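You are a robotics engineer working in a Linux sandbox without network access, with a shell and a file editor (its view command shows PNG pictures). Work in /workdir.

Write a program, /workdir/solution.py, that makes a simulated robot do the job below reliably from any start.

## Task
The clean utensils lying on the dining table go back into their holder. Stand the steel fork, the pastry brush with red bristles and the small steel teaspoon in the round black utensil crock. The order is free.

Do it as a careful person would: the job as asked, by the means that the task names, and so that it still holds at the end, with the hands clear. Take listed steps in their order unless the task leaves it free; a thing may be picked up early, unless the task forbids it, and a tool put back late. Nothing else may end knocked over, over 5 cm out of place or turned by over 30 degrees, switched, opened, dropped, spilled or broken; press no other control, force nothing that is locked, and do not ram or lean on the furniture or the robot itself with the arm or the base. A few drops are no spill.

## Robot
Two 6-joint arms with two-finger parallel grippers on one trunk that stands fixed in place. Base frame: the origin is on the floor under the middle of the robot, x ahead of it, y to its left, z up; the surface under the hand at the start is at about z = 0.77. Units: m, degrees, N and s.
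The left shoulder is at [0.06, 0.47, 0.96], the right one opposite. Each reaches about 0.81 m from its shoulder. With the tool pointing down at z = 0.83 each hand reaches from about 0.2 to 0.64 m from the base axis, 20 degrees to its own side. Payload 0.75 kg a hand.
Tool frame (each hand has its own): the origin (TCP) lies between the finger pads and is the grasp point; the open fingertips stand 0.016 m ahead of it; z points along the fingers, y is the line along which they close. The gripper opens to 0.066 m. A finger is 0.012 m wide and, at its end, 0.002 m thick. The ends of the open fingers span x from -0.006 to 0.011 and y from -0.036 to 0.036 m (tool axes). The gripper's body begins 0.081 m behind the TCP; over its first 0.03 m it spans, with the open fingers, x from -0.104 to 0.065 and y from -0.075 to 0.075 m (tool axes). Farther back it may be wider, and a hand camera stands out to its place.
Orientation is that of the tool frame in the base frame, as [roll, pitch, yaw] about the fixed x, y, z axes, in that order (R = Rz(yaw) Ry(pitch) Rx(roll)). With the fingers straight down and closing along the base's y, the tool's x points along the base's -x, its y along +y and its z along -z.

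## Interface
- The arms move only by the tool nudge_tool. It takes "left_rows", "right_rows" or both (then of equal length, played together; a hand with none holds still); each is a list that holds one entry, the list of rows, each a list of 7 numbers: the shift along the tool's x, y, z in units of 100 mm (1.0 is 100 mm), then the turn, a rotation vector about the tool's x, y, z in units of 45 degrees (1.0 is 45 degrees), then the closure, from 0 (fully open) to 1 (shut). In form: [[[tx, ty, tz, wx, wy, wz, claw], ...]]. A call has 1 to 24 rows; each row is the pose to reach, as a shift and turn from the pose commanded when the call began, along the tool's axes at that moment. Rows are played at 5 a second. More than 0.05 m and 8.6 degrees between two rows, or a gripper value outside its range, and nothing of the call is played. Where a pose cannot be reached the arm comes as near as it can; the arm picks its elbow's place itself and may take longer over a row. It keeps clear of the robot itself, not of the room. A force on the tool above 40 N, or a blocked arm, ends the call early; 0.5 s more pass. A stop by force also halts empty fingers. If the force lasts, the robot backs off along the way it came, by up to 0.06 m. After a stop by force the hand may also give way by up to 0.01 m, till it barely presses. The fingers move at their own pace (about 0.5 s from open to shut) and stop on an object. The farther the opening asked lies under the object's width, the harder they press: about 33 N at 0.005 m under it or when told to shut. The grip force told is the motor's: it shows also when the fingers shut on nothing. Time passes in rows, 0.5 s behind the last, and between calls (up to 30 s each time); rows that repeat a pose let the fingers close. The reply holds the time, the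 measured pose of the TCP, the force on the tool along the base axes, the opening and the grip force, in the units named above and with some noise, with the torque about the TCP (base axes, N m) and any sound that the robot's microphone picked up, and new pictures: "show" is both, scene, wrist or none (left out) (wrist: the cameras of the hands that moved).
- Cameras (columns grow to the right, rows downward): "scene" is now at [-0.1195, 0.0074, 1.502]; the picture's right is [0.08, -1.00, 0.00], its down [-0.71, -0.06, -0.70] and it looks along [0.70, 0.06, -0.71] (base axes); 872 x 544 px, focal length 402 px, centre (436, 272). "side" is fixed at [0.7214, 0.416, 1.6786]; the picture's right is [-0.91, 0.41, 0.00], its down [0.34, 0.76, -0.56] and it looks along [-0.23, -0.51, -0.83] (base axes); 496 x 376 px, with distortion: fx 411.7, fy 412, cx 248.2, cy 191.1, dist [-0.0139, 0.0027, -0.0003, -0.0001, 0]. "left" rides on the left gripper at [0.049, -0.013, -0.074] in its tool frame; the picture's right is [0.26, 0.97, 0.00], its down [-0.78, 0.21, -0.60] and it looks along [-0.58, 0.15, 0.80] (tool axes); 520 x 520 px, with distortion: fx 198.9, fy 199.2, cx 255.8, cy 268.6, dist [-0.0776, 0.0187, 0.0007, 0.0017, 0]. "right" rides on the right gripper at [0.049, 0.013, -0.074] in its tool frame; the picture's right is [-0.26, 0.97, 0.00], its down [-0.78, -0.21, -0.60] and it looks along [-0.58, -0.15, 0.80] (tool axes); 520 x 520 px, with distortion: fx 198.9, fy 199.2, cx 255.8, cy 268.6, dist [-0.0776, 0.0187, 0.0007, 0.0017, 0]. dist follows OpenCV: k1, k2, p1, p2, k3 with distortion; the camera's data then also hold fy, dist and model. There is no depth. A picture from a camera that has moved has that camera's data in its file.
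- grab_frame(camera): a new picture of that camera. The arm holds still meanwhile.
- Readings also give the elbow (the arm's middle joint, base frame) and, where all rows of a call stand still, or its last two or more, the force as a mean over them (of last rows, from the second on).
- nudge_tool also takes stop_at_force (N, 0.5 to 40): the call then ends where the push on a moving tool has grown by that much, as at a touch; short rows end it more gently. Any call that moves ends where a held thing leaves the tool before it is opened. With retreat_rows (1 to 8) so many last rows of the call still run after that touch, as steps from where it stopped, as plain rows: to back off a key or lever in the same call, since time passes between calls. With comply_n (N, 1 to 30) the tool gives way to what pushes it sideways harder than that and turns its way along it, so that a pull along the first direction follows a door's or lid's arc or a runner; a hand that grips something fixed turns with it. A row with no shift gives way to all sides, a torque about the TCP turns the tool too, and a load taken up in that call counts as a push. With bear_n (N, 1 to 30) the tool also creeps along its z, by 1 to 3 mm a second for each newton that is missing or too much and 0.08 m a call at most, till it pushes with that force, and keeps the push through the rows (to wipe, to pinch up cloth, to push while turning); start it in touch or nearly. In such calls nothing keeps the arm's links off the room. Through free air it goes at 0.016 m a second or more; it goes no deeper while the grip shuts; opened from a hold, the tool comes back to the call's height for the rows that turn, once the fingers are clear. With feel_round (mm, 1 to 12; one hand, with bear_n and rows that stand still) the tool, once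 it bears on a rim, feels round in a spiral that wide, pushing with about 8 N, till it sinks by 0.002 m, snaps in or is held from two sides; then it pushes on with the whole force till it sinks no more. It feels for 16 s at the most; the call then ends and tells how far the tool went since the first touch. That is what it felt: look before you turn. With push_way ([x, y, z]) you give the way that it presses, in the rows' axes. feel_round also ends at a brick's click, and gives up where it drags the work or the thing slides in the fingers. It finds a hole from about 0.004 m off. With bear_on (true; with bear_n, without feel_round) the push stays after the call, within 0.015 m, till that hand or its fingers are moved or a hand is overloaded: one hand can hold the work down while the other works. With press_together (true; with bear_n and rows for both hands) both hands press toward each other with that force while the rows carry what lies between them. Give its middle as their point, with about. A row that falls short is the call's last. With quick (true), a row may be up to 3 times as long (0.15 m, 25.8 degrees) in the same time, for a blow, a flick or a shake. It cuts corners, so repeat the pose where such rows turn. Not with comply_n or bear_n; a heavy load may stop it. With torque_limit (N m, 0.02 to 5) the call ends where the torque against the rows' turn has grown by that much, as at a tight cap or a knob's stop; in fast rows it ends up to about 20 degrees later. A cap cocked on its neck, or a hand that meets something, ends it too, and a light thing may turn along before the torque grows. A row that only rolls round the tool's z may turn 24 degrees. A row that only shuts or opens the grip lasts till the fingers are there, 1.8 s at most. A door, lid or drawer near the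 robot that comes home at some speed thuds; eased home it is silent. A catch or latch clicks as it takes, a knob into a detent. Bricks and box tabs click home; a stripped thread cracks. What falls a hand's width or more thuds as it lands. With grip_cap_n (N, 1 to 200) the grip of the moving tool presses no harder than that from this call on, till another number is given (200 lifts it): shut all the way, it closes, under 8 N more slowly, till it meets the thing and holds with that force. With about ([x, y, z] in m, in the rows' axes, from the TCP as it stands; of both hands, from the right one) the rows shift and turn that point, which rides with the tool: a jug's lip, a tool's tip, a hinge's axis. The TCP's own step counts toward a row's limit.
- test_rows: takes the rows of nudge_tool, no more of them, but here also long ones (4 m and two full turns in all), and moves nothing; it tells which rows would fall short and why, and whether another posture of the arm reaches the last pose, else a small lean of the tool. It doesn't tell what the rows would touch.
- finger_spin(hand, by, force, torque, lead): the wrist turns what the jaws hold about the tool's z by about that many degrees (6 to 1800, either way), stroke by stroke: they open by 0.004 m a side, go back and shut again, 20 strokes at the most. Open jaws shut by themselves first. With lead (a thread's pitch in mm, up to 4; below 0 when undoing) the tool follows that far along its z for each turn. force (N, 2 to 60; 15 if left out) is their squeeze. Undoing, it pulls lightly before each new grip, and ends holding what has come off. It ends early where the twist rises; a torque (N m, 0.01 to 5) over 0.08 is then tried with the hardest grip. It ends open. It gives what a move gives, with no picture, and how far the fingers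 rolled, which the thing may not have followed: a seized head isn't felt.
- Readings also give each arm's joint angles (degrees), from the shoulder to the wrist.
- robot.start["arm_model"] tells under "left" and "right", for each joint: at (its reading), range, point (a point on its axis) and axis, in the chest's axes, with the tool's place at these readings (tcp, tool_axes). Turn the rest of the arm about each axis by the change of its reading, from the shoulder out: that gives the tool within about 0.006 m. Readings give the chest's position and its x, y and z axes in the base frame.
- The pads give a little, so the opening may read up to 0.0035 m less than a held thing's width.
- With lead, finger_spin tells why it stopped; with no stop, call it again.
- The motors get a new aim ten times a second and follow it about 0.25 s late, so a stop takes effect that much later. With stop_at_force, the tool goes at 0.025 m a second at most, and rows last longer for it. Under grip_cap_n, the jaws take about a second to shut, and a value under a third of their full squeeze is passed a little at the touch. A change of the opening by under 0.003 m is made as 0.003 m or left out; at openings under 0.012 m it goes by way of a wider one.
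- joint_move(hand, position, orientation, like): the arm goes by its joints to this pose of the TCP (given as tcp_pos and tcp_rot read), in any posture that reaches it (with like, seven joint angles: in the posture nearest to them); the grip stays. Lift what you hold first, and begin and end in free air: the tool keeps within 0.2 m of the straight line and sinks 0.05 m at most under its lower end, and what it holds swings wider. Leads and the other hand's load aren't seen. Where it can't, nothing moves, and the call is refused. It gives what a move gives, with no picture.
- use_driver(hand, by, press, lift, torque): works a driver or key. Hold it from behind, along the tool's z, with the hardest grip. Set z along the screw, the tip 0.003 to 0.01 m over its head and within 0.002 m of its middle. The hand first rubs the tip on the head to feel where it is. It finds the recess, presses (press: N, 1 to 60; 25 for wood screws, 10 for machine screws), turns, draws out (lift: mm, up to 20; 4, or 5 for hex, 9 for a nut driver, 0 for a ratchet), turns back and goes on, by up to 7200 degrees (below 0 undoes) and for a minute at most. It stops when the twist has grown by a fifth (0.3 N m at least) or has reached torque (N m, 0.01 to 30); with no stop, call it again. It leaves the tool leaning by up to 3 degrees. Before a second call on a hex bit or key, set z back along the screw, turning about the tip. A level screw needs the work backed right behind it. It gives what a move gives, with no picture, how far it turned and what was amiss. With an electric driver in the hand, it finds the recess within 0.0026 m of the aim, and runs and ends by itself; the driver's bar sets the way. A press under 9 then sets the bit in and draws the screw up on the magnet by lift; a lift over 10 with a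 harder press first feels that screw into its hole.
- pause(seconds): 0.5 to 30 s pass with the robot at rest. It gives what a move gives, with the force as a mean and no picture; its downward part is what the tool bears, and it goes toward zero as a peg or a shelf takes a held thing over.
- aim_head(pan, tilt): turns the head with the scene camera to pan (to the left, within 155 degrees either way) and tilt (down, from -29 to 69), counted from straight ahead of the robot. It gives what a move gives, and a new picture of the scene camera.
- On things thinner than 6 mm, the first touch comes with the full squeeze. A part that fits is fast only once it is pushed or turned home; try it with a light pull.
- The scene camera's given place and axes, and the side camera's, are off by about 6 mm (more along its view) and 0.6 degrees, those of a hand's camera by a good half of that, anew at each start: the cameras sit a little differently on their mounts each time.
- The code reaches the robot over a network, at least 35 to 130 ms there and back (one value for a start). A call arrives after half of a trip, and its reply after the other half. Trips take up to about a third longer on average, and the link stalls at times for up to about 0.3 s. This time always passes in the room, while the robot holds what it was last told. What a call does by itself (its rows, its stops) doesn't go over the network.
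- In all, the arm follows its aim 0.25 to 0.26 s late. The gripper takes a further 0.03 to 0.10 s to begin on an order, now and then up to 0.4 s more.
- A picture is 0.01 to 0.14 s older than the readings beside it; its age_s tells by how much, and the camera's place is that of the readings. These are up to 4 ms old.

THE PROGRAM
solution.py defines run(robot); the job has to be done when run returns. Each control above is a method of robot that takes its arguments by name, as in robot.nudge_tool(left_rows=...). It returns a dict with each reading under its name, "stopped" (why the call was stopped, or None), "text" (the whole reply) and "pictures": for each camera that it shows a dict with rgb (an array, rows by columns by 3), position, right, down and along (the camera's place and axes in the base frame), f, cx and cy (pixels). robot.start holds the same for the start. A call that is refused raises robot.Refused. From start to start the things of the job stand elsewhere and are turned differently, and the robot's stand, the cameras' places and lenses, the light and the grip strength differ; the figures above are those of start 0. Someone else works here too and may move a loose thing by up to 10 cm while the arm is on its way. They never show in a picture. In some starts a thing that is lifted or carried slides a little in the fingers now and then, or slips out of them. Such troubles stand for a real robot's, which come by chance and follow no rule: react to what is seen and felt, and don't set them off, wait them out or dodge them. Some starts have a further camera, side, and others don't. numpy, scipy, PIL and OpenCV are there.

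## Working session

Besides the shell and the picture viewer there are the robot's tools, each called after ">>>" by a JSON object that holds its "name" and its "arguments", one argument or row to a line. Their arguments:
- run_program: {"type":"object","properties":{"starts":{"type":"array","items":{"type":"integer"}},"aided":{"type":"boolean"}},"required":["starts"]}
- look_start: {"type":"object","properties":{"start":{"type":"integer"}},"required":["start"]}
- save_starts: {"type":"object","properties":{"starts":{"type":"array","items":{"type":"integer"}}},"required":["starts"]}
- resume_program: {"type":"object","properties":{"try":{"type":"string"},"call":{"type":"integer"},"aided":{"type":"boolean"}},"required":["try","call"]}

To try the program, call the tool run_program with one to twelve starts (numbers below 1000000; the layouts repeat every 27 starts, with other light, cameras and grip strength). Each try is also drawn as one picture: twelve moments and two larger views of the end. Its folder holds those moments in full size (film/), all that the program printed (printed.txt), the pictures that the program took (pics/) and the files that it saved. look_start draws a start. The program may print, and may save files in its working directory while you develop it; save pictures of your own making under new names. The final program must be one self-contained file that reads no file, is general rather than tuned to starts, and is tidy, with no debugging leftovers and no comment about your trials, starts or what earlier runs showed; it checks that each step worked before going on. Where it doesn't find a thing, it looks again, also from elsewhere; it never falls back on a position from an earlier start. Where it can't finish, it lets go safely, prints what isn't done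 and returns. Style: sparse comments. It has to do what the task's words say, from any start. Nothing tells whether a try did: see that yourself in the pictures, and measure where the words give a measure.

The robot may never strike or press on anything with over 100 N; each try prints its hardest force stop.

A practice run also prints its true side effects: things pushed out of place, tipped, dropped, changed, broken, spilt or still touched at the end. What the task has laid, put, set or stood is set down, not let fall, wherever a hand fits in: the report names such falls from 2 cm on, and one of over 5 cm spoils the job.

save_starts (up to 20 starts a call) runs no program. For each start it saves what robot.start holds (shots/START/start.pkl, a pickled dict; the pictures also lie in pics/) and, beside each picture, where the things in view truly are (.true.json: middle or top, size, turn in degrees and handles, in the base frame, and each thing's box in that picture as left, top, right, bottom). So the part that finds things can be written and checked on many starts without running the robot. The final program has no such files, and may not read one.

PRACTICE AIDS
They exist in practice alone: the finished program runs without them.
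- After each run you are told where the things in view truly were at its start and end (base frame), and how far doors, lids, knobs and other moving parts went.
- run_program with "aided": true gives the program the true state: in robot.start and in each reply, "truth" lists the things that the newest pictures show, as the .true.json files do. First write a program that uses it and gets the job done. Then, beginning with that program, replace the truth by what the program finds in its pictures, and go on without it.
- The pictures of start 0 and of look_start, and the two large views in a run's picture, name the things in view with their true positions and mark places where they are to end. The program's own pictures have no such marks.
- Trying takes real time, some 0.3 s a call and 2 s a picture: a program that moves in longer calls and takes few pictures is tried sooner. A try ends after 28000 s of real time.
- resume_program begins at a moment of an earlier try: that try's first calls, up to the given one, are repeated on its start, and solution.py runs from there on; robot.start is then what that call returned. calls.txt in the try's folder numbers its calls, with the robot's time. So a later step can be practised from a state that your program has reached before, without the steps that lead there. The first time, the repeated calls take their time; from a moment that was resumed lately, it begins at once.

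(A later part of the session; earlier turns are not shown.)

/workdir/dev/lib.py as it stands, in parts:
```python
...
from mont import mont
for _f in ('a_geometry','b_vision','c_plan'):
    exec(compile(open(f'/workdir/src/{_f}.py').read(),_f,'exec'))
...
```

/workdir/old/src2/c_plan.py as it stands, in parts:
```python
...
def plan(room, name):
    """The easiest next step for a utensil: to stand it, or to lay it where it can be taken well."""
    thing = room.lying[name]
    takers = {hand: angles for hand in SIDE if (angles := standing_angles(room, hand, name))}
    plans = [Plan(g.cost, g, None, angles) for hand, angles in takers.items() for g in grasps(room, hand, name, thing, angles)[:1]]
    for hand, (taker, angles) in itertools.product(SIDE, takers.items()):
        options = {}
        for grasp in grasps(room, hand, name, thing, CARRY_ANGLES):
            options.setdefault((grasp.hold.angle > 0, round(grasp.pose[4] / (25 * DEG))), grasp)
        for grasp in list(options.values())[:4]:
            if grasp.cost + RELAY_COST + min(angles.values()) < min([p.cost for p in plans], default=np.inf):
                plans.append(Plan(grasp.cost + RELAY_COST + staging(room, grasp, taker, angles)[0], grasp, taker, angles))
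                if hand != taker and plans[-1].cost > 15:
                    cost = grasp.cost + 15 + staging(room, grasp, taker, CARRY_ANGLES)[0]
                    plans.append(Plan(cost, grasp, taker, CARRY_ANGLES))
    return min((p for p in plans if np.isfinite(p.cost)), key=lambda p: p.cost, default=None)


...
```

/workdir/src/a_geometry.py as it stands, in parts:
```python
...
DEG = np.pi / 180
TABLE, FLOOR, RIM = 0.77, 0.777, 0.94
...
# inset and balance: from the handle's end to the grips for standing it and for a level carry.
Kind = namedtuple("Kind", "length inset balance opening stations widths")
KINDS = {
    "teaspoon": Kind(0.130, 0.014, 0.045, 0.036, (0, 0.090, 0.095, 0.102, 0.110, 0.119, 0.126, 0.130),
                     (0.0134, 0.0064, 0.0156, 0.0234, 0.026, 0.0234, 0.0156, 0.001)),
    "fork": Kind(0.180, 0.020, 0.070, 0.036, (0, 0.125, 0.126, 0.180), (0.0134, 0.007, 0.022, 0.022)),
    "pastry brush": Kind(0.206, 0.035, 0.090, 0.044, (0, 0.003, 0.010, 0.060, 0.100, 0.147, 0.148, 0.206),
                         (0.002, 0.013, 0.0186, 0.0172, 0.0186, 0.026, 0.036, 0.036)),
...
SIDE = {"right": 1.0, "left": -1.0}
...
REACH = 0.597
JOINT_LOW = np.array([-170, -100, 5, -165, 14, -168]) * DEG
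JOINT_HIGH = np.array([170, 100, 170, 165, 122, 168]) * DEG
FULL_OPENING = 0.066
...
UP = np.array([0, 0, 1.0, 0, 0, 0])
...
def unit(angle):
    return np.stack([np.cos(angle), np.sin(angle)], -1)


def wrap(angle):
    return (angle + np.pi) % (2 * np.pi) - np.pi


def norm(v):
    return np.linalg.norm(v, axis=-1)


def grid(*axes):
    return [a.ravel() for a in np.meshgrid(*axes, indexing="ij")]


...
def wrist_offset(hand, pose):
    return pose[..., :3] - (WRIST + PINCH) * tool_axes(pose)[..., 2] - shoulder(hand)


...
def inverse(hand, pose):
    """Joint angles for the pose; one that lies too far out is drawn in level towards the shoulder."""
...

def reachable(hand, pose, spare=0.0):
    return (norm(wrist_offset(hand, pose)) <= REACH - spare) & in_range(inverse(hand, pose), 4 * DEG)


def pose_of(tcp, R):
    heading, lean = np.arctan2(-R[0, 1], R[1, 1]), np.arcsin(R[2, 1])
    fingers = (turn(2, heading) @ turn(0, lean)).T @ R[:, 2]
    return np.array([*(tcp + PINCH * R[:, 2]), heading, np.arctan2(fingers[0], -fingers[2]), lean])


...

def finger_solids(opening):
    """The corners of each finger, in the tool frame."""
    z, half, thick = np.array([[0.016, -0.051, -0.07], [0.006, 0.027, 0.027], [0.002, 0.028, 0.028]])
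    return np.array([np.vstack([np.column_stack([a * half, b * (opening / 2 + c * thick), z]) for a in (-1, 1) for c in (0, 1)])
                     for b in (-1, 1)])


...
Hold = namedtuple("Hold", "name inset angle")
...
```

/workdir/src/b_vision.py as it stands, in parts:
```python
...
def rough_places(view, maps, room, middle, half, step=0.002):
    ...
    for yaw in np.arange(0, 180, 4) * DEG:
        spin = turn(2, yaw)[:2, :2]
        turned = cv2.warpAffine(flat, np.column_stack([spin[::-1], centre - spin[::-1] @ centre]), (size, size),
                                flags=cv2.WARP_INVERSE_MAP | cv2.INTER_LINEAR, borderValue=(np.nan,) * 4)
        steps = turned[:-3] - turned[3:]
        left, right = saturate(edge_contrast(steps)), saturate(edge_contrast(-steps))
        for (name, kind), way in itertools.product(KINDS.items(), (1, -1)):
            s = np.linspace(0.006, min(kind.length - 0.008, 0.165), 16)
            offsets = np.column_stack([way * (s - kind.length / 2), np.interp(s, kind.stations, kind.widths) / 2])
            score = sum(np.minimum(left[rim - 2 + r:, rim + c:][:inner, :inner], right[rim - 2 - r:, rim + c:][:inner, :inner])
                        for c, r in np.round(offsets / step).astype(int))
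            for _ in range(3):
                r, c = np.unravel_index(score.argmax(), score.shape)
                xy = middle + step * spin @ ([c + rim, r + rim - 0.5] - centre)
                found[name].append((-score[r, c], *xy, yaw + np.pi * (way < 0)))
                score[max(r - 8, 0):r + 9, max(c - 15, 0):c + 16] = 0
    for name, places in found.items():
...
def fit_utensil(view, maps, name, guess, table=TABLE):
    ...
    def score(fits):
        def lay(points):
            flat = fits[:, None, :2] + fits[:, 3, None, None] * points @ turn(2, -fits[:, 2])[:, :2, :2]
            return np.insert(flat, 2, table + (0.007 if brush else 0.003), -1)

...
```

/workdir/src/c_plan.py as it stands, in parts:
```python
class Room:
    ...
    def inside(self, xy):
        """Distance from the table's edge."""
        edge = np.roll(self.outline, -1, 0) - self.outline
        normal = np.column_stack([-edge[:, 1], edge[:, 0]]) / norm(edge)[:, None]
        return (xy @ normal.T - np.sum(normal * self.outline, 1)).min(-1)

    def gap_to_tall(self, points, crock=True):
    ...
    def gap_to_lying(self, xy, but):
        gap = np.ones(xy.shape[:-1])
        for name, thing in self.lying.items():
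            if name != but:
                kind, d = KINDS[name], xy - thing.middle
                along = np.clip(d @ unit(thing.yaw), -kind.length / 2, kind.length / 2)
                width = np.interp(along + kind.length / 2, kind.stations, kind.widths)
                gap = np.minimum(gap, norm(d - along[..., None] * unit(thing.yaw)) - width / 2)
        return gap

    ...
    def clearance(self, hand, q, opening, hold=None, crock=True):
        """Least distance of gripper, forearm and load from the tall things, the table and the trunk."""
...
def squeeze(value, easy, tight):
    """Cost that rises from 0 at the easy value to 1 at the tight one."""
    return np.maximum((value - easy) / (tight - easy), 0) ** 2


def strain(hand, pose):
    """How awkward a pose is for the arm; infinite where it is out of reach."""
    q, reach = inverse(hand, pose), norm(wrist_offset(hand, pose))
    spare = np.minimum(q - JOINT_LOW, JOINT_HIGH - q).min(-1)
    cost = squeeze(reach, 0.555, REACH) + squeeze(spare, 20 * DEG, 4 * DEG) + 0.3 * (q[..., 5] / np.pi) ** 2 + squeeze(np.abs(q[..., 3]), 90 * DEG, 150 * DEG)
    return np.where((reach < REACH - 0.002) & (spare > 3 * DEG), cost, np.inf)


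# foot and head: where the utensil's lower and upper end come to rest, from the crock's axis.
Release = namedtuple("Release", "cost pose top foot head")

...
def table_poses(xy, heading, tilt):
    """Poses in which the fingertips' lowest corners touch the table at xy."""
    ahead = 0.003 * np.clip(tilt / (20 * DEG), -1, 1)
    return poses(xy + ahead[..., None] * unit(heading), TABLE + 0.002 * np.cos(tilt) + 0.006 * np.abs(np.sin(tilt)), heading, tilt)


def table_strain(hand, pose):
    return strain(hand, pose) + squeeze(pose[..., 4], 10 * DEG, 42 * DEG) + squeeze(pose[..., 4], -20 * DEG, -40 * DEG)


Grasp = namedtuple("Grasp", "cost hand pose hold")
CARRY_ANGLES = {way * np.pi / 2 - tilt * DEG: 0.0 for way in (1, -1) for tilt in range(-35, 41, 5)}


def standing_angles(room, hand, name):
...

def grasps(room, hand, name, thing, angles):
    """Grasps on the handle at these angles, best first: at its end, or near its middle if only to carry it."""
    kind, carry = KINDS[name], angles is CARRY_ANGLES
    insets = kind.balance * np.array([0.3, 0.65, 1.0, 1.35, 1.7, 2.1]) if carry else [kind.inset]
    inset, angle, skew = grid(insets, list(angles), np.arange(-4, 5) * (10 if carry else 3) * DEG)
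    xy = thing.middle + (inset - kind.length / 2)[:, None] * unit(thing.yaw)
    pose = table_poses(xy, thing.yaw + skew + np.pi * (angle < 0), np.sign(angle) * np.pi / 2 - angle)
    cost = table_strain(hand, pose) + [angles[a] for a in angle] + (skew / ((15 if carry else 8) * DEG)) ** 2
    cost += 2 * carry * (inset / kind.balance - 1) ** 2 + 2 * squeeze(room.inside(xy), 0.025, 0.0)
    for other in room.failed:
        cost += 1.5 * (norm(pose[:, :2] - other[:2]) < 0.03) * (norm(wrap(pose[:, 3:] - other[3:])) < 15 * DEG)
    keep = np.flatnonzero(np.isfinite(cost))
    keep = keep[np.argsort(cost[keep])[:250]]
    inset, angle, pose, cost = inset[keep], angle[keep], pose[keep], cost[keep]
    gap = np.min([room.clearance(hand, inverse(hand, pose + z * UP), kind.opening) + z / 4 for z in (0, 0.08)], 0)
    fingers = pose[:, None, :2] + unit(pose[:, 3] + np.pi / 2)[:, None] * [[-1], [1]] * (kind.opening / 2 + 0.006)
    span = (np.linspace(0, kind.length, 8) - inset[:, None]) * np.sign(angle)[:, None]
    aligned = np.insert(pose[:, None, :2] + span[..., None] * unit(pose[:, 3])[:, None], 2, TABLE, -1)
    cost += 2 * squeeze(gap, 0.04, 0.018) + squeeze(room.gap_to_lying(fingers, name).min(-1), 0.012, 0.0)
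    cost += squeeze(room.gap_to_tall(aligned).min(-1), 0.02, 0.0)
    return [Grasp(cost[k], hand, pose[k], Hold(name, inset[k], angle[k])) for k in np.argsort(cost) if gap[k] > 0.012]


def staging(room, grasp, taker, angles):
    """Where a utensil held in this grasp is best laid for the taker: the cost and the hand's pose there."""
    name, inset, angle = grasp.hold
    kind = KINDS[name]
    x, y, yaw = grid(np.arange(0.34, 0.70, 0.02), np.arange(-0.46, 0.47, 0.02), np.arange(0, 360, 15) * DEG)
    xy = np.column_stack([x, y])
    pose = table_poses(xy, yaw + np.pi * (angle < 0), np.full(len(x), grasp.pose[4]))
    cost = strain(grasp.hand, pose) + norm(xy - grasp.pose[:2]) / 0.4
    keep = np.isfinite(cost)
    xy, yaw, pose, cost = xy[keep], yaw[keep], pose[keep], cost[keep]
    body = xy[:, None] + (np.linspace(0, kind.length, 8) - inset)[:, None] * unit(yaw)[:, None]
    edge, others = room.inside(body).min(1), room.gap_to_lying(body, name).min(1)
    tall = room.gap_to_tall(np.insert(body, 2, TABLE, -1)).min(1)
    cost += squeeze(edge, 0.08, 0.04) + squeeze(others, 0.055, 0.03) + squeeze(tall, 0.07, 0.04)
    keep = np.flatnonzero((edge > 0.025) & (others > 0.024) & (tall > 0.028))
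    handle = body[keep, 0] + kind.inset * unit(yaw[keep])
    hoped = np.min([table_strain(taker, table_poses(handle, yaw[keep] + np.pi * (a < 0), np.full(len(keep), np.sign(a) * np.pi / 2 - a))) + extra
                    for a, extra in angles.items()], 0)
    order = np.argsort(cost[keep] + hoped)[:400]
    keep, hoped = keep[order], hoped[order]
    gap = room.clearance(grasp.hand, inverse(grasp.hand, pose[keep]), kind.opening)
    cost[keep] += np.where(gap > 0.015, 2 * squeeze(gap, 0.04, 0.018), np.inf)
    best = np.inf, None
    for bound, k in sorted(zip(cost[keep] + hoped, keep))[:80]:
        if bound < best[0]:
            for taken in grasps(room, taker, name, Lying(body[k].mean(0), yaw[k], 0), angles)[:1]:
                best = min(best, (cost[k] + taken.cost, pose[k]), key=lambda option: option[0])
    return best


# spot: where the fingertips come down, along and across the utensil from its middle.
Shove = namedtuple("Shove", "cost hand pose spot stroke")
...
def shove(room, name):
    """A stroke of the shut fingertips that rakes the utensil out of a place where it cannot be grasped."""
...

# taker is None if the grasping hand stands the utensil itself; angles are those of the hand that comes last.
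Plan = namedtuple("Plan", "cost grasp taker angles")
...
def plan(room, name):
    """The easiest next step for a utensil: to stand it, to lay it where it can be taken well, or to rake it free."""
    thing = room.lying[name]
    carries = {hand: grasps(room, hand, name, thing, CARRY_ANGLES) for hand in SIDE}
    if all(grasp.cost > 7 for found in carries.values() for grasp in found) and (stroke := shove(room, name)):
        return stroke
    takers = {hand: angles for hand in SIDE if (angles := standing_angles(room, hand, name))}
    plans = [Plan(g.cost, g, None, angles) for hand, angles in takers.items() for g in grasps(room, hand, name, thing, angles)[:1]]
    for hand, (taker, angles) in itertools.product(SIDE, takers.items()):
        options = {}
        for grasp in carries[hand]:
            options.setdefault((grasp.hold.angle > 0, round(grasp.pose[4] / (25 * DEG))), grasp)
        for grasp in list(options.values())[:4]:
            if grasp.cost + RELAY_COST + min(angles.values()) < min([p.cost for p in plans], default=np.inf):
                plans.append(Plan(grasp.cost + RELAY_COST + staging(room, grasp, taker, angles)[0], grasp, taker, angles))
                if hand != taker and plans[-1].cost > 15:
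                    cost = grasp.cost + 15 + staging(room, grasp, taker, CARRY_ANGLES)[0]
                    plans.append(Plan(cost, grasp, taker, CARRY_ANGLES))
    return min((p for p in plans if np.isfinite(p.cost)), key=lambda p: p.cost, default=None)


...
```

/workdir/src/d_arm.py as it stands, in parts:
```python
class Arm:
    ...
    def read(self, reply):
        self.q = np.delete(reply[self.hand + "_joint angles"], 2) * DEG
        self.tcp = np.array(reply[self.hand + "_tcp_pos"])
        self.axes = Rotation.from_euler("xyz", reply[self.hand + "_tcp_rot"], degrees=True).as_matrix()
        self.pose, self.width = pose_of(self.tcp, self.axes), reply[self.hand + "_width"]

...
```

```bash
cd /workdir && mkdir -p old/v016 && cp src/* old/v016/ && python3 - <<'E'
import re
def sub(path, old, new, count=1):
    s=open(path).read()
    assert s.count(old)>=1, (path, old)
    if count==1: assert s.count(old)==1, (path, old, s.count(old))
    open(path,'w').write(s.replace(old,new))
def cut(path, start, end, new=""):
    s=open(path).read(); i=s.index(start); j=s.index(end,i)
    open(path,'w').write(s[:i]+new+s[j:])
A,B,C,D,E=[f'src/{n}.py' for n in ('a_geometry','b_vision','c_plan','d_arm','e_job')]

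sub(A,'"length inset balance opening stations widths"','"length height inset balance stations widths"')
sub(A,'Kind(0.130, 0.014, 0.045, 0.036,','Kind(0.130, 0.005, 0.014, 0.045,')
sub(A,'Kind(0.180, 0.020, 0.070, 0.036,','Kind(0.180, 0.005, 0.020, 0.070,')
sub(A,'Kind(0.206, 0.035, 0.090, 0.044,','Kind(0.206, 0.012, 0.035, 0.090,')
sub(A,'JOINT_HIGH = np.array([170, 100, 170','JOINT_HIGH = np.array([170, 70, 170')
cut(A,'def reachable(','def pose_of(')
sub(A,'''def finger_solids(opening):''','''def width_at(kind, inset):
    return np.interp(inset, kind.stations, kind.widths)


def finger_solids(opening):''')
sub(B,'table + (0.007 if brush else 0.003)','table + KINDS[name].height / 2 + 0.0008')
sub(B,'np.interp(s, kind.stations, kind.widths) / 2','width_at(kind, s) / 2')
sub(C,'''                width = np.interp(along + kind.length / 2, kind.stations, kind.widths)
''','''                width = width_at(kind, along + kind.length / 2)
''')

cut(C,'def strain(','# foot and head','''def strain(hand, pose):
    """How awkward a pose is for the arm; infinite where it is out of reach."""
    q, reach = inverse(hand, pose), norm(wrist_offset(hand, pose))
    spare = np.minimum(q - JOINT_LOW, JOINT_HIGH - q)
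    cost = squeeze(reach, 0.555, REACH) + squeeze(spare[..., 2:].min(-1), 20 * DEG, 4 * DEG)
    cost += squeeze(np.abs(q[..., 3]), 90 * DEG, 150 * DEG) + 0.3 * (q[..., 5] / np.pi) ** 2
    return np.where((reach < REACH - 0.002) & (spare.min(-1) > 2 * DEG), cost, np.inf)


''')

cut(C,'def table_strain(','CARRY_ANGLES =','''def table_strain(hand, pose):
    cost = strain(hand, pose) + squeeze(norm(wrist_offset(hand, pose)), 0.56, 0.58)
    return cost + squeeze(pose[..., 4], 10 * DEG, 42 * DEG) + squeeze(pose[..., 4], -20 * DEG, -40 * DEG)


# slack: how far aside the open fingers may come down without landing on the utensil.
Grasp = namedtuple("Grasp", "cost hand pose hold opening slack")
''')

cut(C,'def grasps(','def staging(','''def grasps(room, hand, name, thing, angles):
    """Grasps at these angles, best first: on the handle's end, or nearer the middle and more askew if only to carry it."""
    kind, carry = KINDS[name], angles is CARRY_ANGLES
    insets = kind.balance * np.array([0.3, 0.65, 1.0, 1.35, 1.7, 2.1]) if carry else [kind.inset]
    inset, angle, skew = grid(insets, list(angles), (np.arange(-60, 61, 10) if carry else np.arange(-12, 13, 3)) * DEG)
    xy = thing.middle + (inset - kind.length / 2)[:, None] * unit(thing.yaw)
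    pose = table_poses(xy, thing.yaw + skew + np.pi * (angle < 0), np.sign(angle) * np.pi / 2 - angle)
    taken = width_at(kind, inset) / 2 + np.abs(np.sin(skew)) * (0.006 + 0.6 * kind.height * np.tan(np.abs(pose[:, 4]) + 0.3))
    opening = np.minimum(2 * (taken + 0.0115) / np.cos(skew), FULL_OPENING)
    slack = opening / 2 * np.cos(skew) - taken
    cost = table_strain(hand, pose) + [angles[a] for a in angle] + (skew / ((20 if carry else 8) * DEG)) ** 2
    cost += 2 * carry * (inset / kind.balance - 1) ** 2 + 2 * squeeze(room.inside(xy), 0.025, 0.0) + squeeze(slack, 0.011, 0.007)
    for other in room.failed:
        cost += 1.5 * (norm(pose[:, :2] - other[:2]) < 0.03) * (norm(wrap(pose[:, 3:] - other[3:])) < 15 * DEG)
    keep = np.flatnonzero(np.isfinite(cost) & (slack > 0.003))
    keep = keep[np.argsort(cost[keep])[:600 if carry else 250]]
    inset, angle, skew, pose, opening, slack, cost = (a[keep] for a in (inset, angle, skew, pose, opening, slack, cost))

    gap = np.min([room.clearance(hand, inverse(hand, pose + z * UP), 0.05) + z / 4 for z in (0, 0.08)], 0)
    jaws = pose[:, None, :2] + np.linspace(-1, 1, 5)[:, None] * ((opening / 2 + 0.006)[:, None] * unit(pose[:, 3] + np.pi / 2))[:, None]
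    span = np.linspace(0, kind.length, 8) - inset[:, None]
    swept = np.hstack([pose[:, None, :2] + span[..., None] * unit(thing.yaw + share * skew)[:, None] for share in (0.5, 1)])
    cost += 2 * squeeze(gap, 0.04, 0.018) + squeeze(room.gap_to_lying(jaws, name).min(-1), 0.012, 0.0)
    cost += squeeze(room.gap_to_tall(np.insert(swept, 2, TABLE, -1)).min(-1), 0.02, 0.0)
    return [Grasp(cost[k], hand, pose[k], Hold(name, inset[k], angle[k]), opening[k], slack[k]) for k in np.argsort(cost) if gap[k] > 0.012]


''')
sub(C,'inverse(grasp.hand, pose[keep]), kind.opening)','inverse(grasp.hand, pose[keep]), 0.05)')
sub(C,'cost = strain(grasp.hand, pose) + norm(xy - grasp.pose[:2]) / 0.4','cost = table_strain(grasp.hand, pose) + norm(xy - grasp.pose[:2]) / 0.4')
cut(C,'# spot: where the fingertips','# taker is None')
sub(C,'''to stand it, to lay it where it can be taken well, or to rake it free."""''','''to stand it, or to lay it where it can be taken well."""''')
sub(C,'''    carries = {hand: grasps(room, hand, name, thing, CARRY_ANGLES) for hand in SIDE}
    if all(grasp.cost > 7 for found in carries.values() for grasp in found) and (stroke := shove(room, name)):
        return stroke
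''','''    carries = {hand: grasps(room, hand, name, thing, CARRY_ANGLES) for hand in SIDE}
''')
E
sed -n 60,125p src/c_plan.py
```

```text
    """Cost that rises from 0 at the easy value to 1 at the tight one."""
    return np.maximum((value - easy) / (tight - easy), 0) ** 2


def strain(hand, pose):
    """How awkward a pose is for the arm; infinite where it is out of reach."""
    q, reach = inverse(hand, pose), norm(wrist_offset(hand, pose))
    spare = np.minimum(q - JOINT_LOW, JOINT_HIGH - q)
    cost = squeeze(reach, 0.555, REACH) + squeeze(spare[..., 2:].min(-1), 20 * DEG, 4 * DEG)
    cost += squeeze(np.abs(q[..., 3]), 90 * DEG, 150 * DEG) + 0.3 * (q[..., 5] / np.pi) ** 2
    return np.where((reach < REACH - 0.002) & (spare.min(-1) > 2 * DEG), cost, np.inf)


# foot and head: where the utensil's lower and upper end come to rest, from the crock's axis.
Release = namedtuple("Release", "cost pose top foot head")


def release(room, hand, hold, like=None):
    """How to let the held utensil down into the crock, already leaning towards a free part of the wall near its foot."""
    kind = KINDS[hold.name]
    drop, short = kind.length - hold.inset, kind.length < RIM - FLOOR
    heading, slant, offset, aside = grid(np.arange(0, 360, 6) * DEG, np.array([-16, -12, 12, 16] if short else [-15, -12, 12, 15]) * DEG,
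                                         (0.012, 0.020) if short else (0.008, 0.016), [0] if short else (-0.026, 0, 0.026))
    wall, outward = unit(heading + np.pi * (slant > 0)), bearing(hand, room.crock)
    foot = offset[:, None] * wall + aside[:, None] * unit(heading + np.pi / 2)
    head = foot + (np.sqrt(0.065 ** 2 - aside ** 2) - offset)[:, None] * wall
    pose = poses(room.crock + foot + drop * np.abs(np.sin(slant))[:, None] * wall, FLOOR + drop * np.cos(slant),
                 outward + wrap(heading - outward), slant - hold.angle)
    cost = 0.6 * (offset < offset.max()) + (1.2 if short else 0.6) * (np.abs(slant) < slant.max()) + 0.4 * (aside != 0)
    cost += 0.5 * squeeze(np.abs(pose[:, 4]), 60 * DEG, 85 * DEG) + 1.0 * (short and hold.angle < 0)
    for name, other in room.standing.items():
        apart = norm(np.linspace(foot - other.foot, head - other.head, 4)).min(0)
        cost += (1.5 if name == "teaspoon" else 1) * squeeze(apart, 0.036, 0.018)
    if like is not None:
        cost += (norm(wrap(pose[:, 3:] - like[3:])) / (15 * DEG)) ** 2 + (norm(pose[:, :2] - like[:2]) / 0.04) ** 2
    keep = np.flatnonzero(norm(wrist_offset(hand, pose)) < REACH + (0.01 if like is not None else -0.015))
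    keep = keep[np.argsort(cost[keep])[:500]]
    pose, wall, foot, head, cost = pose[keep], wall[keep], foot[keep], head[keep], cost[keep]

    local = hull_points(kind.widths[3] + 0.01, 0.013) - [0, 0, PINCH]
    points = pose[:, None, :3] + local[local[:, 2] > -0.155] @ np.swapaxes(tool_axes(pose), 1, 2)
    xy = points[..., :2] - room.crock
    below = RIM * (np.abs(norm(xy) - (MOUTH + CROCK_TOP) / 2) < 0.010)
    for name, other in room.standing.items():
        below = np.maximum(below, (FLOOR + KINDS[name].length) * (norm(xy - other.head) < 0.025))
    fall = (below + 0.005 - points[..., 2]).max(-1, initial=0.003)
    pose[:, 2] += fall
    cost += strain(hand, pose) + (fall / 0.032) ** 2 + (fall > 0.048)
    for k in np.argsort(cost)[:20]:
        if not np.isfinite(cost[k]) or fall[k] > 0.075:
            continue
        top = pose[k] + [*-0.4 * foot[k], RIM + 0.035 - FLOOR - fall[k], 0, 0, 0]
        path = glide(hand, [top, pose[k]])
        stray = norm(placed(hand, path, load_points(hold))[:, -1, :2] - room.crock).max()
        if smooth(path) and stray < 0.04 and room.clearance(hand, path, 0.02, crock=False).min() > 0.02:
            return Release(cost[k], pose[k], top, foot[k], head[k])
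    return None


def table_poses(xy, heading, tilt):
    """Poses in which the fingertips' lowest corners touch the table at xy."""
    ahead = 0.003 * np.clip(tilt / (20 * DEG), -1, 1)
    return poses(xy + ahead[..., None] * unit(heading), TABLE + 0.002 * np.cos(tilt) + 0.006 * np.abs(np.sin(tilt)), heading, tilt)


def table_strain(hand, pose):
```

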